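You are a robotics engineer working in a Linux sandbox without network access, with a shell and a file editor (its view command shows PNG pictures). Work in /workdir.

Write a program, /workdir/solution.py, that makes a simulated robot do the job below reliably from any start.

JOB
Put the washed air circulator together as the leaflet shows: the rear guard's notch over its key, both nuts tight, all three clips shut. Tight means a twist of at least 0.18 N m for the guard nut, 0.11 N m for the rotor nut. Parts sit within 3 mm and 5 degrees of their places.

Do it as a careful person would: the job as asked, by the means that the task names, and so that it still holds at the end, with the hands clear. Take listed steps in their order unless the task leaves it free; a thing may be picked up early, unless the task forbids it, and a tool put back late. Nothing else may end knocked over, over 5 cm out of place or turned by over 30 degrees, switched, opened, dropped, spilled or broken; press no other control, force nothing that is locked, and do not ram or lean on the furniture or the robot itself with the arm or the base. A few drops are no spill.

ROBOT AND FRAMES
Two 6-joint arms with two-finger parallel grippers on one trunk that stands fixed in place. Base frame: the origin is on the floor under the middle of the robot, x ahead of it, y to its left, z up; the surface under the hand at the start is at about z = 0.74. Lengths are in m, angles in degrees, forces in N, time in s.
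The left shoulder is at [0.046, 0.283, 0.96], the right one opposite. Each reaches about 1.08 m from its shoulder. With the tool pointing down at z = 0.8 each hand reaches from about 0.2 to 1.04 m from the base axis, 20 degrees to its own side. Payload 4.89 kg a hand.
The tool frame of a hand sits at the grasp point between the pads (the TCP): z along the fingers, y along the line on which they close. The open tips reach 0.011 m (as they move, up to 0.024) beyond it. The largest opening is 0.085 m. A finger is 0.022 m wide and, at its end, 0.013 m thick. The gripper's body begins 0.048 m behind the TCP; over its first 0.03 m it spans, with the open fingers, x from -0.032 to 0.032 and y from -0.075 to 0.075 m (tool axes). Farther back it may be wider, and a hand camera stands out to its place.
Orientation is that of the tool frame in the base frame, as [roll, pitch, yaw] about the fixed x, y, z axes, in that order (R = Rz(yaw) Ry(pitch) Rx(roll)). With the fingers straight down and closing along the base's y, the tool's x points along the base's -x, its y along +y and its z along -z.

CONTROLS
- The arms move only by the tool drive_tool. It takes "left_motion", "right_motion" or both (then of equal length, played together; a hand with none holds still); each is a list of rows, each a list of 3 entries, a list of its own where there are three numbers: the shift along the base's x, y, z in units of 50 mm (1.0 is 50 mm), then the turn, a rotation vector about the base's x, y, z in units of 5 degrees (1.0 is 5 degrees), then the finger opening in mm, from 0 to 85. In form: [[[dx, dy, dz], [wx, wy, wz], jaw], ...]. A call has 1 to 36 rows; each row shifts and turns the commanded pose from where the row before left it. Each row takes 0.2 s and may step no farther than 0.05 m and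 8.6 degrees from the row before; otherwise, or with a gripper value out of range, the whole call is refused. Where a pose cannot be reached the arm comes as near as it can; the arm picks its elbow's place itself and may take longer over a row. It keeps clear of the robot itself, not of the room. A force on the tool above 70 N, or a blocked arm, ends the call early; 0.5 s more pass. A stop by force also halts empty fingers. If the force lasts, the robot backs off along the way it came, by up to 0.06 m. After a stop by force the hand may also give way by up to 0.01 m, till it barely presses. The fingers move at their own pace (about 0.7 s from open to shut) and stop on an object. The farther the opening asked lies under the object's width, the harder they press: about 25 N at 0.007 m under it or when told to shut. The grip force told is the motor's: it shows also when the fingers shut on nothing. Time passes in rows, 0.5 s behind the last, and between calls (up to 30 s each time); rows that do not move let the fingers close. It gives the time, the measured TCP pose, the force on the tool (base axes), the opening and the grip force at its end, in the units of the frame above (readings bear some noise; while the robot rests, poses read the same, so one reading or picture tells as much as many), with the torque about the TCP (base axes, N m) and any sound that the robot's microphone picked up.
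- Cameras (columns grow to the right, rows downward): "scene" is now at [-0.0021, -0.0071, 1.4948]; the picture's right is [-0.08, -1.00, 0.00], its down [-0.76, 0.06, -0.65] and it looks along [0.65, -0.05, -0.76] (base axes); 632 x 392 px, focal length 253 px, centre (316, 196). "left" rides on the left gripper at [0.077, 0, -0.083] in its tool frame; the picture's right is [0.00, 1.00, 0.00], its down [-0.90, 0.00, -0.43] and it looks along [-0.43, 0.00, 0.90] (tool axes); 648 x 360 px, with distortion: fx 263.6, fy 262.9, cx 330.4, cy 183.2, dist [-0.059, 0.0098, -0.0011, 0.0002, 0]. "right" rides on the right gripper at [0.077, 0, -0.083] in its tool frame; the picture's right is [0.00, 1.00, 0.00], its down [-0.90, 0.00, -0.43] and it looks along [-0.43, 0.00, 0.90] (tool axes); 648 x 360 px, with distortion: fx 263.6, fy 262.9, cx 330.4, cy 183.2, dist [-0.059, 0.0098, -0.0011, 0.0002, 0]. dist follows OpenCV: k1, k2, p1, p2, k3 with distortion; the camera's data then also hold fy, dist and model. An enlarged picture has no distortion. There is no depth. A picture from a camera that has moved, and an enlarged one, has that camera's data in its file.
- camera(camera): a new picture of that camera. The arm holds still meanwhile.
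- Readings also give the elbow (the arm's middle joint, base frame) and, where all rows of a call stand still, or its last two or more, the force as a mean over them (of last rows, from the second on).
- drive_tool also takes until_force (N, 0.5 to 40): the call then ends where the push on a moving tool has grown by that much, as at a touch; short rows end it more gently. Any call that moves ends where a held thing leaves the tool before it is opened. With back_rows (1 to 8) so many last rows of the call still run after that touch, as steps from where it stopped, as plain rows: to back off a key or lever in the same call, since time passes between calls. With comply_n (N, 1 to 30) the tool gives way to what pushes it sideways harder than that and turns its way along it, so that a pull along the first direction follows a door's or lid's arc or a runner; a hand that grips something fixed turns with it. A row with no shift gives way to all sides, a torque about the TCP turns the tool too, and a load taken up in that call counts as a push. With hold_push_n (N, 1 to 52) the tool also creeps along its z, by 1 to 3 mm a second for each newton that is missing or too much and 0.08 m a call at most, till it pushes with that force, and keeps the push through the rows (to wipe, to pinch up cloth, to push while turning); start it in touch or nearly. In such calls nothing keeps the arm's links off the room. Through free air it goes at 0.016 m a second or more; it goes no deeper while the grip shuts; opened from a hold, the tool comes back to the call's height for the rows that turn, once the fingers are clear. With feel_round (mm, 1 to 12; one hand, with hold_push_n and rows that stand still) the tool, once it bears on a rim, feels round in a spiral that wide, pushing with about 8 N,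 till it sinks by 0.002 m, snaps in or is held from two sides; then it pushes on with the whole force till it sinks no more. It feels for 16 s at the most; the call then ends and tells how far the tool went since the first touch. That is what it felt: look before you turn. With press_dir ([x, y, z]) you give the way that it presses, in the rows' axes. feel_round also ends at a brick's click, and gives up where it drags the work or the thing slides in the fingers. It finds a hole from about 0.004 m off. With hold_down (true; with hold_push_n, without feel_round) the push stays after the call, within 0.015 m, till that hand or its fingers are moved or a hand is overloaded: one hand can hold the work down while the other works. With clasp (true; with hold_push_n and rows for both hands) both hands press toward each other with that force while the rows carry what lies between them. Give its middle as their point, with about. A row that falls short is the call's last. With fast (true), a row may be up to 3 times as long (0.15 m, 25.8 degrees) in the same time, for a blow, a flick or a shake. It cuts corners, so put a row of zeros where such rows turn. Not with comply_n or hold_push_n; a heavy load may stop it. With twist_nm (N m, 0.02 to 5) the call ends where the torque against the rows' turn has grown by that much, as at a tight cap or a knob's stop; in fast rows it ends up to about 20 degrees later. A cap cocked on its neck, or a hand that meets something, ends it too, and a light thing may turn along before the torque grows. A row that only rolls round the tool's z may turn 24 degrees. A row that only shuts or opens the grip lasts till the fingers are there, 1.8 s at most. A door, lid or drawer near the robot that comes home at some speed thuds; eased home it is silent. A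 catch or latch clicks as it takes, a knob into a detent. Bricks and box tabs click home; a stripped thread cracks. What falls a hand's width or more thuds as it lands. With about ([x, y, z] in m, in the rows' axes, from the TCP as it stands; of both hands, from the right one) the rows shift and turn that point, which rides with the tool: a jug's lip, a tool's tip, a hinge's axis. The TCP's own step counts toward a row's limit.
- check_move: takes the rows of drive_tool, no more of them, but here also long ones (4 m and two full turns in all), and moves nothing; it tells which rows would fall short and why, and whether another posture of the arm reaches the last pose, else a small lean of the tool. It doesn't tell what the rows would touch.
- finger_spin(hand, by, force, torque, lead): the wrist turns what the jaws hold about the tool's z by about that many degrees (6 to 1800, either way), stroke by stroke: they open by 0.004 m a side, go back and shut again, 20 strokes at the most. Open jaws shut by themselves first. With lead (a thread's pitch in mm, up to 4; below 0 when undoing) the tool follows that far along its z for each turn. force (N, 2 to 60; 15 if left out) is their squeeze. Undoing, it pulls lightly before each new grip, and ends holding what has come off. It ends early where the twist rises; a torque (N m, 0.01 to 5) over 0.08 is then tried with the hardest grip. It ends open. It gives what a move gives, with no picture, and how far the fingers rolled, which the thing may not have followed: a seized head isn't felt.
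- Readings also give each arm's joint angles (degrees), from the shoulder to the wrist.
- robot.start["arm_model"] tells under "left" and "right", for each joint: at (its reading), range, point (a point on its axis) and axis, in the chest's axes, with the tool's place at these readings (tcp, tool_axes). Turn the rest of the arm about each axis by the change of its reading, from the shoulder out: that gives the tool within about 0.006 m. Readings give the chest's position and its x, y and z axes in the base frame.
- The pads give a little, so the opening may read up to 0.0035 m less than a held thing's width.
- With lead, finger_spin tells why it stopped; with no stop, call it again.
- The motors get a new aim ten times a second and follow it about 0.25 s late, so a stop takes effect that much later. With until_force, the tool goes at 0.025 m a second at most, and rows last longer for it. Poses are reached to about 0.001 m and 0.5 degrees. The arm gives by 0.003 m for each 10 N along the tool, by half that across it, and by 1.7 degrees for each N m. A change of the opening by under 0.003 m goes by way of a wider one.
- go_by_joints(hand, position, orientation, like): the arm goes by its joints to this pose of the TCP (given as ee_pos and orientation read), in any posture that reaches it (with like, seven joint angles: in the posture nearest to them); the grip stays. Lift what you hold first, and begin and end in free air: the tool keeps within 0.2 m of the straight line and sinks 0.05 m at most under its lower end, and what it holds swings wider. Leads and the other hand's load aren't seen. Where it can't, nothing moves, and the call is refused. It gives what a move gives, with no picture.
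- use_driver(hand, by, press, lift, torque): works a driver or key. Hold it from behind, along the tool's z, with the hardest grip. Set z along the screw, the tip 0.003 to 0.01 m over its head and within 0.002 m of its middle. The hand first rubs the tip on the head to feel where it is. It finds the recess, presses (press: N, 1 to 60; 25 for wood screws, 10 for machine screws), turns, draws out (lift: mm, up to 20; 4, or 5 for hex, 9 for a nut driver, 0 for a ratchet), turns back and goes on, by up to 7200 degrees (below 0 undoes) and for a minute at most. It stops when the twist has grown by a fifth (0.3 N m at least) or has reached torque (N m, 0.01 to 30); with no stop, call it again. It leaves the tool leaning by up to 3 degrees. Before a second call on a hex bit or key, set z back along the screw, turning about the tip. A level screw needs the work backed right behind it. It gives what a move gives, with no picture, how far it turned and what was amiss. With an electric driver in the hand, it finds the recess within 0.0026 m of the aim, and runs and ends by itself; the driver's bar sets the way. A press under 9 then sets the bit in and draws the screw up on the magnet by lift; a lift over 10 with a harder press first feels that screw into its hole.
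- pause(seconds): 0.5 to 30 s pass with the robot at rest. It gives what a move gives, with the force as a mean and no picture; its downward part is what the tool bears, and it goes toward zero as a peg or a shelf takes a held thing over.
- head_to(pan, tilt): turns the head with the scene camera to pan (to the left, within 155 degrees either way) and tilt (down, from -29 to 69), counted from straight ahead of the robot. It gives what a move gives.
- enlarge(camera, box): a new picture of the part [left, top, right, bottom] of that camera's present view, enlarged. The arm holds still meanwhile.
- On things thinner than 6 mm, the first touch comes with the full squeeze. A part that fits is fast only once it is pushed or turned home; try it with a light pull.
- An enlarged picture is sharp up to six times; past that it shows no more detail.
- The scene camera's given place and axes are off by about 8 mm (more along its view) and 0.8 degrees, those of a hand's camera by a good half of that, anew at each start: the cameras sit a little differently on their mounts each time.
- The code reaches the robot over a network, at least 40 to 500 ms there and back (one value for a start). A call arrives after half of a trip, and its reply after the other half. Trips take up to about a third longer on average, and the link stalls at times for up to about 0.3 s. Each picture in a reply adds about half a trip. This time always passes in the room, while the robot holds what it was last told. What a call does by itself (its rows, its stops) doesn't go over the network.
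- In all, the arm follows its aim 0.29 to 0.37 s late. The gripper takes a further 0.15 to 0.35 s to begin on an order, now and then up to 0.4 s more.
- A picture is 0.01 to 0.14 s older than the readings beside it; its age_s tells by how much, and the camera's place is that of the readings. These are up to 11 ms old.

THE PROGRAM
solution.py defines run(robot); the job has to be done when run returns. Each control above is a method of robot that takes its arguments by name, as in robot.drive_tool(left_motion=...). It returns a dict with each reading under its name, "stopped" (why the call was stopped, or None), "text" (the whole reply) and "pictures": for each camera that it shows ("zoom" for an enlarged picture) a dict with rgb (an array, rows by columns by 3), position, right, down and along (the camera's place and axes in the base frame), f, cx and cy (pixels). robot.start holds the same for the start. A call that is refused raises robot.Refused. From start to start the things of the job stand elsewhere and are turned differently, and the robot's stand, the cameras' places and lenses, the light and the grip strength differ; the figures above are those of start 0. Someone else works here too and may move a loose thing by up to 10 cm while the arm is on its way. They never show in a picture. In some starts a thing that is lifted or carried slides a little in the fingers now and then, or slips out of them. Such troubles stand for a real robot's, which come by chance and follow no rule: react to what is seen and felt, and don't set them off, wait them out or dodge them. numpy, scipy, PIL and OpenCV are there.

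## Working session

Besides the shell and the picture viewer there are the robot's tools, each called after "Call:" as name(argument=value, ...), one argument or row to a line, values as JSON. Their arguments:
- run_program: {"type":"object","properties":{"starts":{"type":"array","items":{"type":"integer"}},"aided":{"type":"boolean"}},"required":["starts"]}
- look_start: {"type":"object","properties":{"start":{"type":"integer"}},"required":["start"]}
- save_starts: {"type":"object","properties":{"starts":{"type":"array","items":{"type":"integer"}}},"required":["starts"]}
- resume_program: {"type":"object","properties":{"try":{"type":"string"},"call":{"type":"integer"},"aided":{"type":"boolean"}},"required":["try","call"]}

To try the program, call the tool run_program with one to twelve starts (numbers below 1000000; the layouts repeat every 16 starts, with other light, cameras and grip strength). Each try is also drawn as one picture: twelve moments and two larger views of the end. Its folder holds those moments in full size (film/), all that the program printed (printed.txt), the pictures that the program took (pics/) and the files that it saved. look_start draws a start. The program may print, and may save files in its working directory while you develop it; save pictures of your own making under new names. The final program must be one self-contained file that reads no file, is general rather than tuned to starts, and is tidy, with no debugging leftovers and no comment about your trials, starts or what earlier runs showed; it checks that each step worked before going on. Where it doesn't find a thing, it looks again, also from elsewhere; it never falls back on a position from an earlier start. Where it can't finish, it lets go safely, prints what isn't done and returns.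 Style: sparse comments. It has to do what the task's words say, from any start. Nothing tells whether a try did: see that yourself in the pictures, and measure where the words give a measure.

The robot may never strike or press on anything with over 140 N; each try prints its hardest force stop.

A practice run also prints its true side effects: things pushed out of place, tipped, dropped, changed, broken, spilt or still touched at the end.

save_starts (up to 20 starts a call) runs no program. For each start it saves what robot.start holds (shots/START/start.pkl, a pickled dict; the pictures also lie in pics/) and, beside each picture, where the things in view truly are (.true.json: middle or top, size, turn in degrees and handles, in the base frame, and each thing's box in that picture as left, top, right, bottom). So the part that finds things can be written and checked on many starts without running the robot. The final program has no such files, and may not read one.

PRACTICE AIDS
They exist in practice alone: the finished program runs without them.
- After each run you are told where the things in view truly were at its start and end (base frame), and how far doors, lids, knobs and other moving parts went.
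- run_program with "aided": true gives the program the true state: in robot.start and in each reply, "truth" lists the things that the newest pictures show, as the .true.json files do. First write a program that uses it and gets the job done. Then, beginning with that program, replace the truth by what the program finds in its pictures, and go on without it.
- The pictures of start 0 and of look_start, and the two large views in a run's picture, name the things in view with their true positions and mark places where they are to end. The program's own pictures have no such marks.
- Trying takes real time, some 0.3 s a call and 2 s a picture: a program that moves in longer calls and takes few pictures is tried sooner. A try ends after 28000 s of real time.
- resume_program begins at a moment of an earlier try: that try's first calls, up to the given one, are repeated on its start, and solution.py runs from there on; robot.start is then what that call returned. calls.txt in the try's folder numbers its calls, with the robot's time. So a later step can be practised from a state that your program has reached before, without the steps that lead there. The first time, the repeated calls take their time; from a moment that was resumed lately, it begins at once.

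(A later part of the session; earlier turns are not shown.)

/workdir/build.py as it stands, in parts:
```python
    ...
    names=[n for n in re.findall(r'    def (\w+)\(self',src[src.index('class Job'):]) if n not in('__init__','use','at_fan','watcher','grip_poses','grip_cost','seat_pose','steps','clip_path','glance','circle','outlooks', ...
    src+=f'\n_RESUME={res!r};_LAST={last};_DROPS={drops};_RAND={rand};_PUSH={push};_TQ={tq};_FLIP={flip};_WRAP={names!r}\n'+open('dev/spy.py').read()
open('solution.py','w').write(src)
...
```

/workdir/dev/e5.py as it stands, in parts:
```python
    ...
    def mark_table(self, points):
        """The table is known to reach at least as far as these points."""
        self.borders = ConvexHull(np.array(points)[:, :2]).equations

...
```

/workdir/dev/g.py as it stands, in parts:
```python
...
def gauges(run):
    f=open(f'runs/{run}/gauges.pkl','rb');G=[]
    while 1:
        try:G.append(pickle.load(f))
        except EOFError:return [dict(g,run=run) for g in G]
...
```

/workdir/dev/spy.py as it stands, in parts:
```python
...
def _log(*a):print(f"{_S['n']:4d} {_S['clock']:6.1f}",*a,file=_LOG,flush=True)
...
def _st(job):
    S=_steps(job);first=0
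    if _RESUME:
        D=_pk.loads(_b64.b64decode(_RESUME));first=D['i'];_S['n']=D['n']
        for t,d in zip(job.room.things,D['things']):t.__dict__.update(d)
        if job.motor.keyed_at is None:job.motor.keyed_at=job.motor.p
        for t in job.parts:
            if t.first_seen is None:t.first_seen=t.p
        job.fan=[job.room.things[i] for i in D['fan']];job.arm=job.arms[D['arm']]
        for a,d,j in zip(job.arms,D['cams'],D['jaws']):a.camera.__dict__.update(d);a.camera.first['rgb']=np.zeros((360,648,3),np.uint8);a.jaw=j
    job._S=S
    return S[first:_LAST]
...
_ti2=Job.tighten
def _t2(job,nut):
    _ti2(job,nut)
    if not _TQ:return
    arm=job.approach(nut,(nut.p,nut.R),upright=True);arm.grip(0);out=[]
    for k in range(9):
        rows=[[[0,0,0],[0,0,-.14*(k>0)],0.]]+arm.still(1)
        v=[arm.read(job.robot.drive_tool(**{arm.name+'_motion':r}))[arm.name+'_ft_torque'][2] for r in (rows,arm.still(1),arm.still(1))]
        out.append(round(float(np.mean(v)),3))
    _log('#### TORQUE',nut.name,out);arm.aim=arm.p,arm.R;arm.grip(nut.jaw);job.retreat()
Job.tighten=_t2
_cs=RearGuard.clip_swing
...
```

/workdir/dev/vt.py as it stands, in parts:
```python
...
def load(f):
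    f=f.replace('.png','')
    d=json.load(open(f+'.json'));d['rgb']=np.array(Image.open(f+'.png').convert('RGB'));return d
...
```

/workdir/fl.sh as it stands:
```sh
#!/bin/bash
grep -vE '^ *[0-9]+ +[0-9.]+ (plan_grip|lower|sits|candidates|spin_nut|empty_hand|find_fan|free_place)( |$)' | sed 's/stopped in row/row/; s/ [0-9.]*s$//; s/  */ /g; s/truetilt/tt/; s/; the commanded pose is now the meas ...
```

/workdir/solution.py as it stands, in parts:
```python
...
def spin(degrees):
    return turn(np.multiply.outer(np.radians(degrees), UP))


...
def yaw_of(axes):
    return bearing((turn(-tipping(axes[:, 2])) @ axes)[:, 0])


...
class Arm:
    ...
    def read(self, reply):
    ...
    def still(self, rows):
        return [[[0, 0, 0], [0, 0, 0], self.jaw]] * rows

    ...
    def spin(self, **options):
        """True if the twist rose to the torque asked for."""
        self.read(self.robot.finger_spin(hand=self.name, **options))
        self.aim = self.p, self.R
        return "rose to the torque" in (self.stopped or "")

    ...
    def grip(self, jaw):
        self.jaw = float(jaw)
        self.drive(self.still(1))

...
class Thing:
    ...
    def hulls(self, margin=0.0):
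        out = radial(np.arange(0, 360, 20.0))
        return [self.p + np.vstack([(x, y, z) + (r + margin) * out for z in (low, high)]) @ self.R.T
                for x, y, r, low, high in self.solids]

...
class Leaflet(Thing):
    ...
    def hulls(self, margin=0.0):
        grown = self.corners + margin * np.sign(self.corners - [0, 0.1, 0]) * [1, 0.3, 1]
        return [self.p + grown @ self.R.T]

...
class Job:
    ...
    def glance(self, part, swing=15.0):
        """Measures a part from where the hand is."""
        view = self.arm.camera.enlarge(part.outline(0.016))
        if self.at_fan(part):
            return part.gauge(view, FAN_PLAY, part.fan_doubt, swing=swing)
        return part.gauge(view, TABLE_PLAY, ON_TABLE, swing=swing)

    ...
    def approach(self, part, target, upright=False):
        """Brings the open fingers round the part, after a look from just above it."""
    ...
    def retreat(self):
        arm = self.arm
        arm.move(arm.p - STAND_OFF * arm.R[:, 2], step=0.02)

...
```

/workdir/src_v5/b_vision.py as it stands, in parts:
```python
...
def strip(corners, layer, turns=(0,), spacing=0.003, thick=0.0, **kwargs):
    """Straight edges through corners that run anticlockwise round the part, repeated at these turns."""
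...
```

```bash
cd /workdir; cat sum.sh lg.sh; ls runs | tail -30; d=$(ls -d runs/060*184*); ls $d; grep -n "finger_spin\|TORQUE" $d/log.txt | cut -c1-400; grep -n "finger_spin" $d/calls.txt | cut -c1-300
```

```text
#!/bin/bash
# sum.sh runprefix : notable events
for d in runs/$1_*; do echo "## $d"; grep -E "TROUBLE|Traceback|Error|lower False|swing [0-9]|  lift|FAIL|heard|left the tool|route [0-9]+ [0-9]{2}" $d/log.txt | grep -vE "swing_clip|swing [0-9]+ 1 views|  lift|click|rotor nut HELD FAIL" | awk '!/click/||!/drive_tool \{\} None/' | ./fl.sh ${2:-140} | head -${3:-14}; done
#!/bin/bash
# lg.sh run from to
awk -v a=$2 -v b=$3 '$1>=a&&$1<=b' runs/$1/log.txt | grep -vE '^ *[0-9]+ +[0-9.]+ (plan_grip|lower|sits|candidates|spin_nut|find)( |$)' | sed 's/stopped in row/row/; s/(\(left\|right\) hand): the force on the tool changed by as much as was asked; the commanded pose now[a-z ]*/FORCE/; s/ [0-9.]*s$//; s/  */ /g; s/truetilt/tt/' | cut -c1-${4:-230}
053_start119
054_start118
055_start118
056_start129
056_start130
056_start131
056_start135
056_start137
056_start139
057_start129
057_start130
057_start135
057_start137
058_start144
058_start147
059_start160
059_start163
060_start176
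060_start177
060_start178
060_start179
060_start181
060_start183
060_start184
060_start185
060_start187
060_start188
060_start189
060_start191
tmp
calls.txt
film
film.png
gauges.pkl
log.txt
pics
printed.txt
seeks.pkl
solution.py
state1.pkl
state4.pkl
state5.pkl
state6.pkl
state7.pkl
state8.pkl
state9.pkl
124: 145  398.8      > finger_spin {'hand': 'left', 'by': 900, 'lead': 1.5, 'torque': 0.21} None {'fingers rolled': 900.0, 'strokes': 7} z 0.8831 gap 0.0679 F [0.1, 0.8, 0.1]
131: 153  476.9      > finger_spin {'hand': 'left', 'by': 900, 'lead': 1.5, 'torque': 0.21} None {'fingers rolled': 900.0, 'strokes': 7} z 0.8793 gap 0.0682 F [0.4, 0.2, 0.1]
138: 161  527.2      > finger_spin {'hand': 'left', 'by': 900, 'lead': 1.5, 'torque': 0.21} the twist at the wrist rose to the torque asked for {'fingers rolled': 356.0, 'strokes': 5} z 0.8766 gap 0.0677 F [0.0, 0.3, -0.5]
145: 196  567.7 #### TORQUE guard nut [0.0, 0.133, 0.127, 0.153, 0.093, 0.127, 0.17, 0.16, 0.173]
145:145 398.8 s finger_spin
153:153 476.9 s finger_spin
161:161 527.2 s finger_spin
```

```bash
cd /workdir; python3 - <<'E'
import pickle
f=open('runs/060_start184/gauges.pkl','rb')
G=[]
while True:
    try:G.append(pickle.load(f))
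    except EOFError:break
for g in G:
    if 140<g['n']<205:
        print(g['n'],g['name'],{k:(v.get('yaw'),v['centre']) for k,v in g['T'].items() if k in('guard nut','circulator motor','rear wire guard')})
print(G[-1]['T'].get('guard nut'))
E
sed -n 158,200p runs/060_start184/calls.txt | cut -c1-200
```

```text
142 guard nut {'circulator motor': (-65.0, [0.792, 0.212, 0.824]), 'rear wire guard': (-65.0, [0.8, 0.216, 0.866]), 'guard nut': (-110.0, [0.792, 0.212, 0.864])}
148 guard nut {'circulator motor': (-65.0, [0.792, 0.212, 0.824]), 'rear wire guard': (-65.0, [0.8, 0.216, 0.866]), 'guard nut': (69.0, [0.792, 0.212, 0.861])}
150 guard nut {'circulator motor': (-65.0, [0.792, 0.212, 0.824]), 'rear wire guard': (-65.0, [0.8, 0.216, 0.866]), 'guard nut': (69.0, [0.792, 0.212, 0.861])}
156 guard nut {'circulator motor': (-65.0, [0.792, 0.212, 0.824]), 'rear wire guard': (-65.0, [0.8, 0.216, 0.866]), 'guard nut': (-110.0, [0.792, 0.212, 0.858])}
158 guard nut {'circulator motor': (-65.0, [0.792, 0.212, 0.824]), 'rear wire guard': (-65.0, [0.8, 0.216, 0.866]), 'guard nut': (-110.0, [0.792, 0.212, 0.858])}
164 guard nut {'circulator motor': (-65.0, [0.792, 0.213, 0.824]), 'rear wire guard': (-65.0, [0.8, 0.216, 0.866]), 'guard nut': (-109.0, [0.792, 0.213, 0.856])}
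166 guard nut {'circulator motor': (-65.0, [0.792, 0.213, 0.824]), 'rear wire guard': (-65.0, [0.8, 0.216, 0.866]), 'guard nut': (-109.0, [0.792, 0.213, 0.856])}
202 rotor {'circulator motor': (-66.0, [0.792, 0.213, 0.824]), 'rear wire guard': (-65.0, [0.8, 0.216, 0.866]), 'guard nut': (-114.0, [0.792, 0.213, 0.856])}
{'name': 'guard nut', 'centre': [0.792, 0.213, 0.856], 'size': [0.044, 0.044, 0.015], 'yaw': -114.0, 'tilt': 0, 'foot_top_z': [0.849, 0.864]}
158 483.1 s enlarge
159 484.3 s drive_tool
160 487.4 s drive_tool
161 527.2 s finger_spin
162 529.0 s drive_tool
163 530.8 s drive_tool
164 530.9 s enlarge
165 533.8 s drive_tool
166 533.8 s enlarge
167 535.2 s drive_tool
168 538.3 s drive_tool
169 540.3 s drive_tool
170 541.5 s drive_tool
171 542.4 s drive_tool
172 543.3 s drive_tool
173 544.5 s drive_tool
174 545.4 s drive_tool
175 546.3 s drive_tool
176 547.5 s drive_tool
177 548.4 s drive_tool
178 549.4 s drive_tool
179 550.5 s drive_tool
180 551.4 s drive_tool
181 552.4 s drive_tool
182 553.7 s drive_tool
183 554.6 s drive_tool
184 555.6 s drive_tool
185 556.7 s drive_tool
186 557.6 s drive_tool
187 558.6 s drive_tool
188 559.7 s drive_tool
189 560.7 s drive_tool
190 561.7 s drive_tool
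191 562.8 s drive_tool
192 563.8 s drive_tool
193 564.7 s drive_tool
194 565.8 s drive_tool
195 566.8 s drive_tool
196 567.7 s drive_tool
197 569.5 s drive_tool
198 571.2 s drive_tool
199 572.1 s drive_tool
200 578.6 s drive_tool
```

```bash
cd /workdir; python3 - <<'E'
s=open('dev/spy.py').read()
a=s.index("    arm=job.approach(nut,(nut.p,nut.R),upright=True);arm.grip(0);out=[]")
b=s.index("Job.tighten=_t2")
new='''    arm=job.arm;var=int(job.parts[4].first_seen[0]*1e5)%3
    def yaws():
        job.robot.camera(camera=arm.name);T=_S['T']
        return tuple(T[k]['yaw'] if k in T else None for k in(nut.name,'circulator motor'))
    def tq(n=6):
        v=np.array([arm.read(job.robot.drive_tool(**{arm.name+'_motion':arm.still(1)}))[arm.name+'_ft_torque'][2] for _ in range(n)])
        return f'{v.mean():+.3f}',f'yaw {yaw_of(-arm.R@np.diag([1,-1,1])):.1f}','F',arm.force
    _log('#### TORQUE',nut.name,'variant',var,'after tighten',yaws())
    arm=job.approach(nut,(nut.p,nut.R),upright=True)
    if var:
        for k in range(2):
            arm.spin(by=60,lead=nut.pitch,torque=nut.twist+(0,0,.05)[var]);_log('#### TORQUE respin',yaws())
        arm.grip(nut.jaw);job.retreat();job.glance(nut);arm=job.approach(nut,(nut.p,nut.R),upright=True)
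    _log('#### TORQUE open',*tq(8),yaws());arm.grip(0);_log('#### TORQUE grip',*tq(),yaws())
    for d in (1,1,1.5,2,3,3,3)+((-2,-2,-3,-3) if nut is job.guard_nut else ()):
        arm.read(job.robot.drive_tool(**{arm.name+'_motion':[[[0,0,0],[0,0,-d/5],0.]]+arm.still(1)}))
        _log('#### TORQUE step',d,*tq(),yaws())
    arm.aim=arm.p,arm.R;arm.grip(nut.jaw);job.retreat();job.glance(nut)
    if nut is job.guard_nut:_ti2(job,nut);_log('#### TORQUE again',yaws())
'''
s=s[:a]+new+s[b:]
s=s.replace("        job.fan=[job.room.things[i]","        job.room.mark_table([job.motor.p,*(t.first_seen for t in job.parts),*job.leaflet.hulls()[0]])\n        job.fan=[job.room.things[i]")
open('dev/spy.py','w').write(s)
E
python3 build.py spy tq; tail -5 solution.py; grep -n "^_RESUME" solution.py | cut -c1-200
```

```text
        D=_pk.loads(_b64.b64decode(_RESUME));r.start=dict(robot.start,arm_model=D['model'],pictures={n:dict(c['first'],rgb=np.zeros((360,648,3),np.uint8)) for n,c in zip(('left','right'),D['cams'])})
    try:_run(r)
    except Exception:
        _log(_tb.format_exc());print(_tb.format_exc()[-600:])
    _log('END')
1921:_RESUME=None;_LAST=None;_DROPS=[];_RAND=None;_PUSH=[];_TQ=1;_FLIP=[];_WRAP=['survey', 'candidates', 'stray_places', 'get_bearings', 'find_motor', 'calibrate', 'inspect_stray', 'find', 'find_fan',
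```

Call:
run_program(
  starts=[192,193,194,196,197,198,200,201,202,204,206,207],
  aided=true,
)

```text
start 192: the program ran to its end; ended at 1005 s after 448 calls; force stops 0; side effects: none; picture: runs/061_start192/film.png
truly, at the start (base frame, m): circulator motor middle [0.736, -0.174, 0.824], turned -160.0 degrees; rear wire guard middle [0.466, -0.124, 0.761], turned -14.0 degrees; rotor middle [0.948, 0.027, 0.754], turned 51.0 degrees; front wire guard middle [1.011, -0.184, 0.769], turned 89.0 degrees; guard nut middle [0.807, 0.096, 0.748], turned -70.0 degrees; rotor nut middle [0.786, 0.001, 0.751], turned 145.0 degrees; right guard clip middle [0.567, -0.104, 0.777], turned to -0.0 degrees (shut 90.0, open 0.0); lower guard clip middle [0.437, -0.237, 0.777], turned to -0.0 degrees (shut 90.0, open 0.0); leaflet middle [0.795, 0.26, 0.873], turned 0.0 degrees; left guard clip middle [0.386, -0.058, 0.777], turned to -0.0 degrees (shut 90.0, open 0.0)
truly, at the end (base frame, m): circulator motor middle [0.735, -0.172, 0.824], turned -165.0 degrees; rear wire guard middle [0.737, -0.181, 0.866], turned -165.0 degrees; rotor middle [0.736, -0.168, 0.882], turned 29.0 degrees; front wire guard middle [0.736, -0.172, 0.91], turned 67.0 degrees; guard nut middle [0.735, -0.172, 0.856], turned -108.0 degrees; rotor nut middle [0.735, -0.172, 0.907], turned -128.0 degrees; right guard clip middle [0.668, -0.24, 0.892], turned to 90.0 degrees (shut 90.0, open 0.0)
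truly, parts that move: right guard clip turns from 90 (shut) to 0 (open) degrees: -0 at the start, -0 to 90 on the way, 90 at the end; lower guard clip turns from 90 (shut) to 0 (open) degrees: -0 at the start, -0 to 90 on the way, 90 at the end; left guard clip turns from 90 (shut) to 0 (open) degrees: -0 at the start, -0 to 90 on the way, 90 at the end
The air circulator is assembled.

start 193: the program ran to its end; ended at 1139 s after 473 calls; force stops 0; side effects: none; picture: runs/061_start193/film.png
truly, at the start (base frame, m): circulator motor middle [0.746, 0.141, 0.824], turned 127.0 degrees; rear wire guard middle [0.898, 0.36, 0.761], turned -93.0 degrees; rotor middle [0.929, -0.164, 0.754], turned -90.0 degrees; front wire guard middle [0.73, -0.098, 0.769], turned -17.0 degrees; guard nut middle [0.914, 0.08, 0.748], turned 2.0 degrees; rotor nut middle [0.926, -0.061, 0.751], turned -78.0 degrees; lower guard clip middle [0.781, 0.366, 0.777], turned to -0.0 degrees (shut 90.0, open 0.0)
truly, at the end (base frame, m): circulator motor middle [0.748, 0.143, 0.824], turned 122.0 degrees; rear wire guard middle [0.74, 0.138, 0.866], turned 122.0 degrees; rotor middle [0.753, 0.141, 0.882], turned -71.0 degrees; front wire guard middle [0.749, 0.143, 0.91], turned 3.0 degrees; guard nut middle [0.748, 0.143, 0.856], turned -163.0 degrees; rotor nut middle [0.748, 0.143, 0.907], turned -69.0 degrees; right guard clip middle [0.664, 0.187, 0.892], turned to 90.0 degrees (shut 90.0, open 0.0)
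truly, parts that move: lower guard clip turns from 90 (shut) to 0 (open) degrees: -0 at the start, -0 to 90 on the way, 90 at the end; right guard clip turns from 90 (shut) to 0 (open) degrees: -0 at the start, -0 to 90 on the way, 90 at the end; left guard clip turns from 90 (shut) to 0 (open) degrees: -0 at the start, -0 to 90 on the way, 90 at the end
The air circulator is assembled.

start 194: the program ran to its end; ended at 1049 s after 467 calls; force stops 0; side effects: none; picture: runs/061_start194/film.png
truly, at the start (base frame, m): circulator motor middle [0.781, 0.055, 0.824], turned -20.0 degrees; rear wire guard middle [0.767, 0.403, 0.761], turned -7.0 degrees; rotor middle [0.974, -0.214, 0.754], turned -163.0 degrees; front wire guard middle [0.757, -0.236, 0.769], turned 92.0 degrees; guard nut middle [0.957, 0.166, 0.748], turned 4.0 degrees; rotor nut middle [0.905, -0.085, 0.751], turned 135.0 degrees; lower guard clip middle [0.753, 0.287, 0.777], turned to -0.0 degrees (shut 90.0, open 0.0); left guard clip middle [0.679, 0.458, 0.777], turned to -0.0 degrees (shut 90.0, open 0.0)
truly, at the end (base frame, m): circulator motor middle [0.78, 0.053, 0.824], turned -23.0 degrees; rear wire guard middle [0.784, 0.062, 0.866], turned -23.0 degrees; rotor middle [0.779, 0.049, 0.882], turned -151.0 degrees; front wire guard middle [0.78, 0.053, 0.91], turned 113.0 degrees; guard nut middle [0.78, 0.053, 0.856], turned 4.0 degrees; rotor nut middle [0.78, 0.053, 0.907], turned 38.0 degrees
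truly, parts that move: lower guard clip turns from 90 (shut) to 0 (open) degrees: -0 at the start, -0 to 90 on the way, 90 at the end; left guard clip turns from 90 (shut) to 0 (open) degrees: -0 at the start, -0 to 90 on the way, 90 at the end; right guard clip turns from 90 (shut) to 0 (open) degrees: -0 at the start, -0 to 90 on the way, 90 at the end
The air circulator is assembled.

start 196: the program ran to its end; ended at 1200 s after 534 calls; force stops 0; side effects: none; picture: runs/061_start196/film.png
truly, at the start (base frame, m): circulator motor middle [0.77, 0.205, 0.824], turned -90.0 degrees; rear wire guard middle [0.787, 0.487, 0.761], turned -158.0 degrees; rotor middle [0.943, -0.097, 0.754], turned 113.0 degrees; front wire guard middle [0.712, -0.111, 0.769], turned 2.0 degrees; guard nut middle [0.65, 0.216, 0.748], turned 31.0 degrees; rotor nut middle [0.878, 0.244, 0.751], turned 89.0 degrees; right guard clip middle [0.716, 0.412, 0.777], turned to -0.0 degrees (shut 90.0, open 0.0); lower guard clip middle [0.743, 0.596, 0.777], turned to -0.0 degrees (shut 90.0, open 0.0); left guard clip middle [0.89, 0.481, 0.777], turned to -0.0 degrees (shut 90.0, open 0.0)
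truly, at the end (base frame, m): circulator motor middle [0.768, 0.204, 0.824], turned -96.0 degrees; rear wire guard middle [0.777, 0.204, 0.866], turned -96.0 degrees; rotor middle [0.764, 0.205, 0.882], turned 119.0 degrees; front wire guard middle [0.768, 0.205, 0.91], turned 26.0 degrees; guard nut middle [0.768, 0.204, 0.856], turned 52.0 degrees; rotor nut middle [0.768, 0.204, 0.907], turned 168.0 degrees; lower guard clip middle [0.673, 0.214, 0.892], turned to 90.0 degrees (shut 90.0, open 0.0)
truly, parts that move: right guard clip turns from 90 (shut) to 0 (open) degrees: -0 at the start, -0 to 90 on the way, 90 at the end; lower guard clip turns from 90 (shut) to 0 (open) degrees: -0 at the start, -0 to 90 on the way, 90 at the end; left guard clip turns from 90 (shut) to 0 (open) degrees: -0 at the start, -0 to 90 on the way, 90 at the end
The air circulator is assembled.

start 197: the program ran to its end; ended at 1297 s after 513 calls; force stops 0; side effects: none; picture: runs/061_start197/film.png
truly, at the start (base frame, m): circulator motor middle [0.804, -0.256, 0.824], turned -99.0 degrees; rear wire guard middle [0.52, -0.171, 0.761], turned -4.0 degrees; rotor middle [0.945, -0.053, 0.754], turned 79.0 degrees; front wire guard middle [1.008, -0.25, 0.769], turned -91.0 degrees; guard nut middle [0.676, -0.174, 0.748], turned -77.0 degrees; rotor nut middle [0.744, -0.045, 0.751], turned 4.0 degrees; lower guard clip middle [0.512, -0.288, 0.777], turned to -0.0 degrees (shut 90.0, open 0.0); right guard clip middle [0.616, -0.134, 0.777], turned to -0.0 degrees (shut 90.0, open 0.0); leaflet middle [0.916, 0.156, 0.873], turned 1.0 degrees; left guard clip middle [0.43, -0.12, 0.777], turned to -0.0 degrees (shut 90.0, open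 0.0)
truly, at the end (base frame, m): circulator motor middle [0.804, -0.256, 0.824], turned -101.0 degrees; rear wire guard middle [0.813, -0.258, 0.866], turned -100.0 degrees; rotor middle [0.803, -0.252, 0.882], turned 51.0 degrees; front wire guard middle [0.803, -0.257, 0.91], turned -136.0 degrees; guard nut middle [0.804, -0.256, 0.856], turned -61.0 degrees; rotor nut middle [0.804, -0.256, 0.907], turned -10.0 degrees; lower guard clip middle [0.71, -0.24, 0.892], turned to 90.0 degrees (shut 90.0, open 0.0)
truly, parts that move: lower guard clip turns from 90 (shut) to 0 (open) degrees: -0 at the start, -0 to 90 on the way, 90 at the end; right guard clip turns from 90 (shut) to 0 (open) degrees: -0 at the start, -0 to 90 on the way, 90 at the end; left guard clip turns from 90 (shut) to 0 (open) degrees: -0 at the start, -0 to 90 on the way, 90 at the end
Looking again, because the fingers did not close on the rotor.
The air circulator is assembled.

start 198: the program ran to its end; ended at 1477 s after 548 calls; force stops 0; side effects: none; picture: runs/061_start198/film.png
truly, at the start (base frame, m): circulator motor middle [0.798, -0.046, 0.824], turned -18.0 degrees; rear wire guard middle [0.55, -0.11, 0.761], turned 99.0 degrees; rotor middle [1.079, 0.137, 0.754], turned -105.0 degrees; front wire guard middle [1.028, -0.118, 0.769], turned -174.0 degrees; guard nut middle [0.665, 0.109, 0.748], turned -53.0 degrees; rotor nut middle [0.814, 0.129, 0.751], turned -154.0 degrees; left guard clip middle [0.52, -0.208, 0.777], turned to -0.0 degrees (shut 90.0, open 0.0); leaflet middle [0.759, 0.288, 0.873], turned -1.0 degrees; lower guard clip middle [0.666, -0.092, 0.777], turned to -0.0 degrees (shut 90.0, open 0.0); right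 guard clip middle [0.492, -0.024, 0.777], turned to -0.0 degrees (shut 90.0, open 0.0)
truly, at the end (base frame, m): circulator motor middle [0.799, -0.047, 0.824], turned -16.0 degrees; rear wire guard middle [0.802, -0.039, 0.866], turned -16.0 degrees; rotor middle [0.804, -0.049, 0.882], turned -69.0 degrees; front wire guard middle [0.8, -0.048, 0.91], turned -177.0 degrees; guard nut middle [0.799, -0.047, 0.856], turned -11.0 degrees; rotor nut middle [0.799, -0.047, 0.907], turned -121.0 degrees
truly, parts that move: left guard clip turns from 90 (shut) to 0 (open) degrees: -0 at the start, -0 to 90 on the way, 90 at the end; lower guard clip turns from 90 (shut) to 0 (open) degrees: -0 at the start, -0 to 90 on the way, 90 at the end; right guard clip turns from 90 (shut) to 0 (open) degrees: -0 at the start, -0 to 90 on the way, 90 at the end
The air circulator is assembled.

start 200: the program ran to its end; ended at 1123 s after 497 calls; force stops 0; side effects: none; picture: runs/061_start200/film.png
truly, at the start (base frame, m): circulator motor middle [0.792, 0.212, 0.824], turned -65.0 degrees; rear wire guard middle [0.787, 0.462, 0.761], turned -5.0 degrees; rotor middle [0.952, -0.194, 0.754], turned -95.0 degrees; front wire guard middle [0.721, -0.219, 0.769], turned 178.0 degrees; guard nut middle [0.812, 0.039, 0.748], turned -34.0 degrees; rotor nut middle [0.928, 0.21, 0.751], turned 70.0 degrees; lower guard clip middle [0.776, 0.345, 0.777], turned to -0.0 degrees (shut 90.0, open 0.0); left guard clip middle [0.699, 0.515, 0.777], turned to -0.0 degrees (shut 90.0, open 0.0)
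truly, at the end (base frame, m): circulator motor middle [0.791, 0.21, 0.824], turned -71.0 degrees; rear wire guard middle [0.799, 0.212, 0.866], turned -71.0 degrees; rotor middle [0.795, 0.209, 0.882], turned -60.0 degrees; front wire guard middle [0.79, 0.209, 0.91], turned -152.0 degrees; guard nut middle [0.791, 0.21, 0.856], turned -128.0 degrees; rotor nut middle [0.791, 0.21, 0.907], turned 160.0 degrees
truly, parts that move: lower guard clip turns from 90 (shut) to 0 (open) degrees: -0 at the start, -0 to 90 on the way, 90 at the end; left guard clip turns from 90 (shut) to 0 (open) degrees: -0 at the start, -0 to 90 on the way, 90 at the end; right guard clip turns from 90 (shut) to 0 (open) degrees: -0 at the start, -0 to 90 on the way, 90 at the end
The air circulator is assembled.

start 201: the program ran to its end; ended at 1069 s after 463 calls; force stops 0; side effects: none; picture: runs/061_start201/film.png
truly, at the start (base frame, m): circulator motor middle [0.761, 0.176, 0.824], turned 119.0 degrees; rear wire guard middle [0.764, 0.517, 0.761], turned -106.0 degrees; rotor middle [0.957, -0.137, 0.754], turned -164.0 degrees; front wire guard middle [0.739, -0.077, 0.769], turned -101.0 degrees; guard nut middle [0.929, 0.198, 0.748], turned -57.0 degrees; rotor nut middle [0.868, 0.337, 0.751], turned 116.0 degrees
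truly, at the end (base frame, m): circulator motor middle [0.762, 0.175, 0.824], turned 108.0 degrees; rear wire guard middle [0.753, 0.172, 0.866], turned 108.0 degrees; rotor middle [0.761, 0.171, 0.882], turned -152.0 degrees; front wire guard middle [0.761, 0.175, 0.91], turned -89.0 degrees; guard nut middle [0.762, 0.175, 0.856], turned 140.0 degrees; rotor nut middle [0.762, 0.175, 0.907], turned 79.0 degrees; right guard clip middle [0.692, 0.239, 0.892], turned to 89.9 degrees (shut 90.0, open 0.0)
truly, parts that move: right guard clip turns from 90 (shut) to 0 (open) degrees: -0 at the start, -0 to 90 on the way, 89.9 at the end; lower guard clip turns from 90 (shut) to 0 (open) degrees: -0 at the start, -0 to 90 on the way, 90 at the end; left guard clip turns from 90 (shut) to 0 (open) degrees: -0 at the start, -0 to 90 on the way, 90 at the end
The air circulator is assembled.

start 202: the program ran to its end; ended at 1235 s after 500 calls; force stops 0; side effects: none; picture: runs/061_start202/film.png
truly, at the start (base frame, m): circulator motor middle [0.771, -0.07, 0.824], turned 155.0 degrees; rear wire guard middle [0.486, -0.211, 0.761], turned 179.0 degrees; rotor middle [0.967, -0.023, 0.754], turned 3.0 degrees; front wire guard middle [1.061, -0.227, 0.769], turned 11.0 degrees; guard nut middle [0.679, -0.329, 0.748], turned 81.0 degrees; rotor nut middle [0.614, 0.019, 0.751], turned -23.0 degrees; left guard clip middle [0.578, -0.256, 0.777], turned to -0.0 degrees (shut 90.0, open 0.0); leaflet middle [0.788, 0.164, 0.873], turned 1.0 degrees; lower guard clip middle [0.487, -0.093, 0.777], turned to -0.0 degrees (shut 90.0, open 0.0); right guard clip middle [0.392, -0.254, 0.777], turned to -0.0 degrees (shut 90.0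, open 0.0)
truly, at the end (base frame, m): circulator motor middle [0.773, -0.07, 0.824], turned 153.0 degrees; rear wire guard middle [0.768, -0.078, 0.866], turned 154.0 degrees; rotor middle [0.777, -0.068, 0.882], turned -25.0 degrees; front wire guard middle [0.772, -0.069, 0.91], turned 26.0 degrees; guard nut middle [0.773, -0.07, 0.856], turned 90.0 degrees; rotor nut middle [0.773, -0.07, 0.907], turned -82.0 degrees
truly, parts that move: left guard clip turns from 90 (shut) to 0 (open) degrees: -0 at the start, -0 to 90 on the way, 90 at the end; lower guard clip turns from 90 (shut) to 0 (open) degrees: -0 at the start, -0 to 90 on the way, 90 at the end; right guard clip turns from 90 (shut) to 0 (open) degrees: -0 at the start, -0 to 90 on the way, 90 at the end
The air circulator is assembled.

start 204: the program ran to its end; ended at 1200 s after 467 calls; force stops 0; side effects: none; picture: runs/061_start204/film.png
truly, at the start (base frame, m): circulator motor middle [0.712, 0.175, 0.824], turned 172.0 degrees; rear wire guard middle [0.791, 0.532, 0.761], turned -164.0 degrees; rotor middle [0.95, -0.091, 0.754], turned -147.0 degrees; front wire guard middle [0.734, -0.035, 0.769], turned -86.0 degrees; guard nut middle [0.858, 0.265, 0.748], turned 80.0 degrees; rotor nut middle [0.774, 0.296, 0.751], turned -144.0 degrees; right guard clip middle [0.713, 0.463, 0.777], turned to -0.0 degrees (shut 90.0, open 0.0); lower guard clip middle [0.758, 0.644, 0.777], turned to -0.0 degrees (shut 90.0, open 0.0); left guard clip middle [0.892, 0.515, 0.777], turned to -0.0 degrees (shut 90.0, open 0.0)
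truly, at the end (base frame, m): circulator motor middle [0.712, 0.174, 0.824], turned 164.0 degrees; rear wire guard middle [0.71, 0.165, 0.866], turned 164.0 degrees; rotor middle [0.715, 0.169, 0.882], turned -117.0 degrees; front wire guard middle [0.713, 0.175, 0.91], turned -66.0 degrees; guard nut middle [0.712, 0.174, 0.856], turned 165.0 degrees; rotor nut middle [0.712, 0.174, 0.907], turned -17.0 degrees; right guard clip middle [0.62, 0.151, 0.892], turned to 90.0 degrees (shut 90.0, open 0.0)
truly, parts that move: right guard clip turns from 90 (shut) to 0 (open) degrees: -0 at the start, -0 to 90 on the way, 90 at the end; lower guard clip turns from 90 (shut) to 0 (open) degrees: -0 at the start, -0 to 90 on the way, 90 at the end; left guard clip turns from 90 (shut) to 0 (open) degrees: -0 at the start, -0 to 90 on the way, 90 at the end
Looking again, because the fingers did not close on the rotor.
The air circulator is assembled.

start 206: the program ran to its end; ended at 1224 s after 518 calls; force stops 0; side effects: none; picture: runs/061_start206/film.png
truly, at the start (base frame, m): circulator motor middle [0.81, -0.214, 0.824], turned 162.0 degrees; rear wire guard middle [0.515, -0.176, 0.761], turned -78.0 degrees; rotor middle [0.991, 0.002, 0.754], turned 82.0 degrees; front wire guard middle [1.075, -0.21, 0.769], turned 106.0 degrees; guard nut middle [0.701, -0.06, 0.748], turned 38.0 degrees; rotor nut middle [0.594, -0.022, 0.751], turned 151.0 degrees; right guard clip middle [0.579, -0.258, 0.777], turned to -0.0 degrees (shut 90.0, open 0.0); lower guard clip middle [0.401, -0.202, 0.777], turned to -0.0 degrees (shut 90.0, open 0.0); left guard clip middle [0.538, -0.076, 0.777], turned to -0.0 degrees (shut 90.0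, open 0.0); leaflet middle [0.786, 0.216, 0.873], turned 1.0 degrees
truly, at the end (base frame, m): circulator motor middle [0.809, -0.212, 0.824], turned 162.0 degrees; rear wire guard middle [0.805, -0.222, 0.866], turned 162.0 degrees; rotor middle [0.804, -0.212, 0.882], turned 119.0 degrees; front wire guard middle [0.809, -0.212, 0.91], turned 101.0 degrees; guard nut middle [0.809, -0.212, 0.856], turned 26.0 degrees; rotor nut middle [0.809, -0.212, 0.907], turned 135.0 degrees
truly, parts that move: right guard clip turns from 90 (shut) to 0 (open) degrees: -0 at the start, -0 to 90 on the way, 90 at the end; lower guard clip turns from 90 (shut) to 0 (open) degrees: -0 at the start, -0 to 90 on the way, 90 at the end; left guard clip turns from 90 (shut) to 0 (open) degrees: -0 at the start, -0 to 90 on the way, 90 at the end
The air circulator is assembled.

start 207: the program ran to its end; ended at 1341 s after 512 calls; force stops 0; side effects: none; picture: runs/061_start207/film.png
truly, at the start (base frame, m): circulator motor middle [0.807, 0.105, 0.824], turned 135.0 degrees; rear wire guard middle [0.777, 0.407, 0.761], turned 46.0 degrees; rotor middle [0.928, -0.152, 0.754], turned -174.0 degrees; front wire guard middle [0.725, -0.176, 0.769], turned 78.0 degrees; guard nut middle [0.96, 0.067, 0.748], turned 140.0 degrees; rotor nut middle [0.984, 0.147, 0.751], turned -40.0 degrees; left guard clip middle [0.68, 0.37, 0.777], turned to -0.0 degrees (shut 90.0, open 0.0); lower guard clip middle [0.861, 0.326, 0.777], turned to -0.0 degrees (shut 90.0, open 0.0); right guard clip middle [0.809, 0.505, 0.777], turned to -0.0 degrees (shut 90.0, open 0.0)
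truly, at the end (base frame, m): circulator motor middle [0.809, 0.104, 0.824], turned 133.0 degrees; rear wire guard middle [0.802, 0.098, 0.866], turned 133.0 degrees; rotor middle [0.809, 0.099, 0.882], turned -147.0 degrees; front wire guard middle [0.81, 0.105, 0.91], turned 105.0 degrees; guard nut middle [0.809, 0.104, 0.856], turned -168.0 degrees; rotor nut middle [0.809, 0.104, 0.907], turned 26.0 degrees
truly, parts that move: left guard clip turns from 90 (shut) to 0 (open) degrees: -0 at the start, -0 to 90 on the way, 90 at the end; lower guard clip turns from 90 (shut) to 0 (open) degrees: -0 at the start, -0 to 90 on the way, 90 at the end; right guard clip turns from 90 (shut) to 0 (open) degrees: -0 at the start, -0 to 90 on the way, 90 at the end
The air circulator is assembled.
```

```bash
cd /workdir; cat > dev/t9.py <<'E'
import glob,re,sys
for d in sorted(glob.glob(f'runs/{sys.argv[1]}_*')):
    out=[];on=False
    for l in open(d+'/log.txt'):
        if 'TORQUE' in l and 'variant' in l:
            on=sys.argv[2] in l
            if on:out.append(re.search(r'variant \d',l)[0]+' '+l[l.rindex('('):].strip().replace('.0','').replace(' ',''))
        elif '=====' in l:on=False
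        elif on and 'TORQUE' in l:
            y=l[l.rindex('('):].strip().replace('.0','').replace(' ','')
            m=re.search(r'TORQUE (\w+)( -?[\d.]+)? ([+-][\d.]+) yaw',l)
            out.append((f'{m[1][0]}{(m[2] or "").strip()}:{m[3]}' if m else re.search(r'TORQUE (\w+)',l)[1])+y)
        elif on and 'finger_spin' in l:
            out.append('['+re.search(r"'torque': ([\d.]{3,5})",l)[1]+' '+re.search(r"rolled': ([-\d.]+)",l)[1]+(' R' if 'rose to the torque' in l else ' '+l[l.index('}')+1:][:50])+']')
    print(d[-3:],' '.join(out))
E
python3 dev/t9.py 061 "guard nut"; echo; python3 dev/t9.py 061 "rotor nut"
```

```text
192 variant 0 (-97,-163) o:-0.015(-97,-163) g:+0.023(-97,-163) s1:+0.142(-97,-163) s1:+0.152(-98,-163) s1.5:+0.160(-100,-163) s2:+0.163(-101,-163) s3:+0.162(-104,-163) s3:+0.045(-106,-163) s3:+0.032(-106,-163) s-2:-0.137(-104,-163) s-2:-0.072(-103,-163) s-3:-0.117(-100,-163) s-3:+0.018(-97,-163) [0.21 0.0 R] again(-106,-163)
193 variant 2 (-148,127) [0.26 6.0 R] respin(-157,125) [0.26 5.0 R] respin(-175,116) o:+0.000(-175,116) g:+0.065(-175,117) s1:-0.008(-176,116) s1:+0.050(-176,116) s1.5:+0.018(-177,115) s2:+0.007(-178,113) s3:+0.083(-179,112) s3:-0.045(-179,112) s3:-0.297(-178,113) s-2:-0.077(-175,115) s-2:-0.100(-172,117) s-3:-0.045(-168,120) s-3:-0.045(-165,122) [0.21 0.0 R] again(-162,123)
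194 variant 2 (9,-21) [0.26 0.0 R] respin(8,-20) [0.26 1.0 R] respin(7,-20) o:+0.011(7,-20) g:-0.093(8,-20) s1:-0.037(8,-20) s1:-0.085(8,-21) s1.5:-0.007(8,-21) s2:+0.080(7,-21) s3:-0.043(6,-21) s3:+0.160(3,-23) s3:+0.080(0,-25) s-2:-0.013(2,-23) s-2:-0.048(4,-22) s-3:-0.065(7,-20) s-3:-0.125(10,-19) [0.21 1.0 R] again(9,-18)
196 variant 1 (63,-91) [0.21 0.0 R] respin(54,-91) [0.21 0.0 R] respin(52,-91) o:+0.003(52,-91) g:-0.182(52,-91) s1:-0.067(52,-91) s1:-0.015(52,-91) s1.5:+0.020(51,-92) s2:+0.090(50,-92) s3:-0.013(47,-93) s3:+0.093(44,-95) s3:+0.118(42,-97) s-2:-0.085(42,-96) s-2:-0.075(44,-95) s-3:-0.115(47,-95) s-3:-0.110(49,-95) [0.21 0.0 R] again(53,-95)
197 variant 1 (-51,-99) [0.21 0.0 R] respin(-61,-99) [0.21 0.0 R] respin(-65,-100) o:+0.002(-65,-100) g:-0.145(-64,-100) s1:-0.112(-64,-100) s1:-0.067(-64,-100) s1.5:+0.057(-64,-100) s2:+0.102(-65,-100) s3:+0.142(-67,-100) s3:+0.165(-70,-101) s3:+0.258(-71,-102) s-2:+0.142(-71,-102) s-2:-0.073(-71,-102) s-3:-0.135(-69,-102) s-3:-0.120(-66,-101) [0.21 0.0 R] again(-61,-101)
198 variant 1 (-20,-19) [0.21 1.0 R] respin(-20,-19) [0.21 1.0 R] respin(-14,-19) o:+0.010(-14,-19) g:+0.000(-14,-18) s1:+0.043(-14,-18) s1:+0.042(-15,-19) s1.5:+0.070(-17,-19) s2:-0.010(-19,-19) s3:+0.115(-21,-20) s3:+0.127(-24,-21) s3:-0.025(-27,-22) s-2:-0.032(-25,-21) s-2:+0.002(-23,-19) s-3:-0.078(-20,-19) s-3:-0.057(-17,-19) [0.21 0.0 R] again(-14,-18)
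200 variant 1 (-114,-65) [0.21 1.0 R] respin(-119,-65) [0.21 1.0 R] respin(-125,-66) o:-0.000(-125,-66) g:+0.023(-125,-66) s1:+0.072(-126,-67) s1:+0.080(-127,-68) s1.5:+0.038(-128,-69) s2:+0.045(-130,-70) s3:+0.078(-133,-72) s3:+0.078(-136,-74) s3:+0.015(-139,-77) s-2:+0.013(-137,-75) s-2:+0.050(-135,-74) s-3:+0.010(-132,-72) s-3:+0.013(-130,-70) [0.21 1.0 R] again(-127,-70)
201 variant 0 (155,118) o:+0.004(155,118) g:+0.028(155,118) s1:+0.088(155,117) s1:+0.027(153,117) s1.5:+0.123(152,117) s2:+0.077(150,116) s3:+0.045(147,115) s3:-0.002(144,113) s3:-0.012(142,112) s-2:-0.012(144,113) s-2:+0.033(145,114) s-3:-0.032(149,115) s-3:-0.007(152,116) [0.21 1.0 R] again(147,115)
202 variant 1 (91,153) [0.21 0.0 R] respin(89,153) [0.21 0.0 R] respin(89,153) o:+0.008(89,153) g:+0.080(89,153) s1:-0.020(88,152) s1:+0.032(87,152) s1.5:+0.055(86,151) s2:+0.087(85,151) s3:+0.005(83,151) s3:+0.067(82,150) s3:+0.050(82,150) s-2:-0.175(83,151) s-2:-0.137(85,151) s-3:-0.060(88,152) s-3:-0.095(91,153) [0.21 0.0 R] again(90,153)
204 variant 0 (-178,168) o:-0.010(-178,168) g:+0.012(-178,168) s1:+0.035(-179,168) s1:+0.062(180,168) s1.5:+0.145(178,167) s2:+0.173(176,167) s3:+0.122(173,167) s3:+0.148(170,166) s3:+0.087(168,164) s-2:-0.032(169,165) s-2:-0.017(171,166) s-3:-0.015(173,168) s-3:+0.012(175,169) [0.21 0.0 R] again(169,167)
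206 variant 0 (30,160) o:+0.006(30,160) g:-0.075(30,160) s1:-0.067(30,160) s1:-0.005(31,160) s1.5:+0.133(30,160) s2:+0.132(29,160) s3:+0.107(26,160) s3:+0.155(24,159) s3:+0.122(21,158) s-2:-0.073(22,159) s-2:-0.012(24,159) s-3:-0.007(26,161) s-3:-0.013(29,163) [0.21 0.0 R] again(27,164)
207 variant 1 (-175,132) [0.21 0.0 R] respin(-169,132) [0.21 0.0 R] respin(-171,132) o:+0.011(-171,132) g:-0.090(-170,132) s1:-0.043(-170,132) s1:-0.022(-170,132) s1.5:-0.073(-170,132) s2:+0.115(-171,132) s3:+0.085(-174,131) s3:+0.060(-177,131) s3:-0.013(-179,130) s-2:-0.050(-177,131) s-2:-0.027(-175,132) s-3:-0.005(-173,133) s-3:-0.125(-170,134) [0.21 0.0 R] again(-167,134)

192 variant 0 (-122,-163) o:-0.005(-122,-163) g:+0.027(-122,-163) s1:+0.178(-122,-163) s1:+0.160(-124,-163) s1.5:+0.175(-125,-163) s2:+0.198(-126,-163) s3:+0.310(-126,-163) s3:+0.237(-126,-163) s3:+0.270(-126,-163)
193 variant 2 (-59,122) [0.2 0.0 R] respin(-67,122) [0.2 0.0 R] respin(-68,122) o:+0.004(-68,122) g:-0.002(-68,122) s1:+0.020(-69,122) s1:+0.025(-69,122) s1.5:+0.098(-69,122) s2:+0.083(-69,122) s3:+0.068(-69,122) s3:-0.018(-69,122) s3:+0.170(-69,122)
194 variant 2 (52,-18) [0.2 1.0 R] respin(46,-18) [0.2 1.0 R] respin(46,-18) o:+0.002(46,-18) g:+0.000(46,-18) s1:+0.182(45,-18) s1:+0.183(44,-18) s1.5:+0.283(43,-18) s2:+0.092(41,-20) s3:+0.252(39,-22) s3:+0.278(37,-24) s3:+0.148(37,-24)
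196 variant 1 (169,-95) [0.15 1.0 R] respin(171,-95) [0.15 0.0 R] respin(170,-95) o:-0.006(170,-95) g:-0.092(170,-95) s1:-0.092(170,-95) s1:-0.003(170,-95) s1.5:-0.062(170,-95) s2:+0.040(169,-95) s3:+0.203(169,-95) s3:+0.252(169,-95) s3:+0.250(169,-95)
197 variant 1 (-2,-101) [0.15 1.0 R] respin(-4,-101) [0.15 0.0 R] respin(-7,-101) o:+0.004(-7,-101) g:-0.080(-7,-101) s1:-0.063(-7,-101) s1:-0.020(-7,-101) s1.5:-0.070(-7,-101) s2:+0.027(-7,-101) s3:+0.035(-8,-101) s3:+0.058(-11,-101) s3:+0.128(-11,-101)
198 variant 1 (-115,-18) [0.15 1.0 R] respin(-118,-18) [0.15 1.0 R] respin(-120,-18) o:-0.002(-120,-18) g:-0.028(-120,-18) s1:-0.023(-120,-18) s1:-0.023(-120,-18) s1.5:-0.017(-121,-18) s2:-0.035(-123,-18) s3:+0.140(-124,-18) s3:+0.158(-124,-18) s3:+0.320(-124,-18)
200 variant 1 (168,-71) [0.15 1.0 R] respin(164,-71) [0.15 1.0 R] respin(162,-71) o:+0.009(162,-71) g:+0.042(162,-71) s1:+0.063(162,-71) s1:+0.083(162,-71) s1.5:+0.060(162,-71) s2:+0.045(162,-71) s3:+0.018(161,-71) s3:-0.008(161,-71) s3:+0.062(160,-71)
201 variant 0 (95,115) o:-0.009(95,115) g:-0.040(95,115) s1:+0.133(94,115) s1:+0.172(93,115) s1.5:+0.177(92,115) s2:+0.178(90,115) s3:+0.155(87,115) s3:+0.158(84,113) s3:+0.238(82,111)
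202 variant 1 (-83,153) [0.15 0.0 R] respin(-79,153) [0.15 0.0 R] respin(-79,153) o:+0.008(-79,153) g:-0.100(-79,153) s1:-0.065(-79,153) s1:-0.048(-79,153) s1.5:-0.005(-79,153) s2:+0.048(-80,153) s3:+0.075(-83,153) s3:+0.238(-83,153) s3:+0.343(-83,153)
204 variant 0 (-5,165) o:+0.007(-5,165) g:+0.157(-6,165) s1:+0.167(-7,165) s1:+0.172(-8,165) s1.5:+0.180(-10,165) s2:+0.182(-12,165) s3:+0.172(-14,165) s3:+0.367(-16,164) s3:+0.455(-17,163)
206 variant 0 (137,164) o:-0.001(137,164) g:+0.010(137,164) s1:+0.185(137,164) s1:+0.152(137,164) s1.5:+0.318(137,164) s2:+0.148(137,164) s3:+0.087(137,164) s3:+0.135(136,163) s3:+0.128(136,163)
207 variant 1 (33,134) [0.15 0.0 R] respin(30,134) [0.15 0.0 R] respin(30,134) o:-0.015(30,134) g:+0.008(30,134) s1:+0.158(29,134) s1:+0.158(28,134) s1.5:+0.322(27,134) s2:+0.053(27,134) s3:+0.247(27,134) s3:+0.245(27,133) s3:+0.270(27,133)
```

```bash
cd /workdir; ./sum.sh 061 170 12
```

```text
## runs/061_start192
 398 900.8 swing 240 6 views 0 true [-0.0]
## runs/061_start193
 423 1035.1 swing 120 6 views 0 true [-0.0]
## runs/061_start194
## runs/061_start196
 506 1140.7 swing 0 6 views 0 true [-0.0]
## runs/061_start197
 256 632.3 !! TROUBLE the fingers did not close on the rotor
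 262 646.4 gauge rotor FAIL [10 20] p [947.5 -57.1 0. ] moved [0. 0. 0.] tilt 0.0 | err [0.] tt 0
 264 649.2 gauge rotor FAIL [12 12] p [947.5 -57.1 0. ] moved [0. 0. 0.] tilt 0.0 | err [0.] tt 0
## runs/061_start198
 497 1342.6 swing 120 6 views 0 true [-0.0]
## runs/061_start200
## runs/061_start201
 435 1005.8 swing 240 6 views 10 true [-0.0]
## runs/061_start202
 448 1108.8 swing 120 6 views 0 true [-0.0]
## runs/061_start204
 254 645.6 !! TROUBLE the fingers did not close on the rotor
 262 668.3 gauge rotor FAIL [10 0] p [949.9 -86.1 -0. ] moved [0. 0. 0.] tilt 0.0 | err [-0.] tt 0
 264 671.3 gauge rotor FAIL [8 0] p [949.9 -86.1 -0. ] moved [0. 0. 0.] tilt 0.0 | err [-0.] tt 0
## runs/061_start206
 458 1091.3 swing 120 6 views 0 true [-0.0]
 508 1198.1 swing 120 6 views 0 true [-0.0]
## runs/061_start207
 95 240.6 gauge rear guard HELD FAIL [66 36 79 93 78 85] p [808.2 104.2 197.2] moved [0. 0. 0.] tilt 0.1 | err [1.5 0.4 0.2] tt 1 dyaw 2.4
 318 817.0 gauge rear guard FAIL [68 23 30 0 71 42] p [808. 103.7 105.2] moved [0. 0. 0.] tilt 0.0 | err [-0.8 -1.9 0.2] tt 0 dyaw 0.1
 493 1295.2 swing 240 6 views 0 true [-0.0]
```

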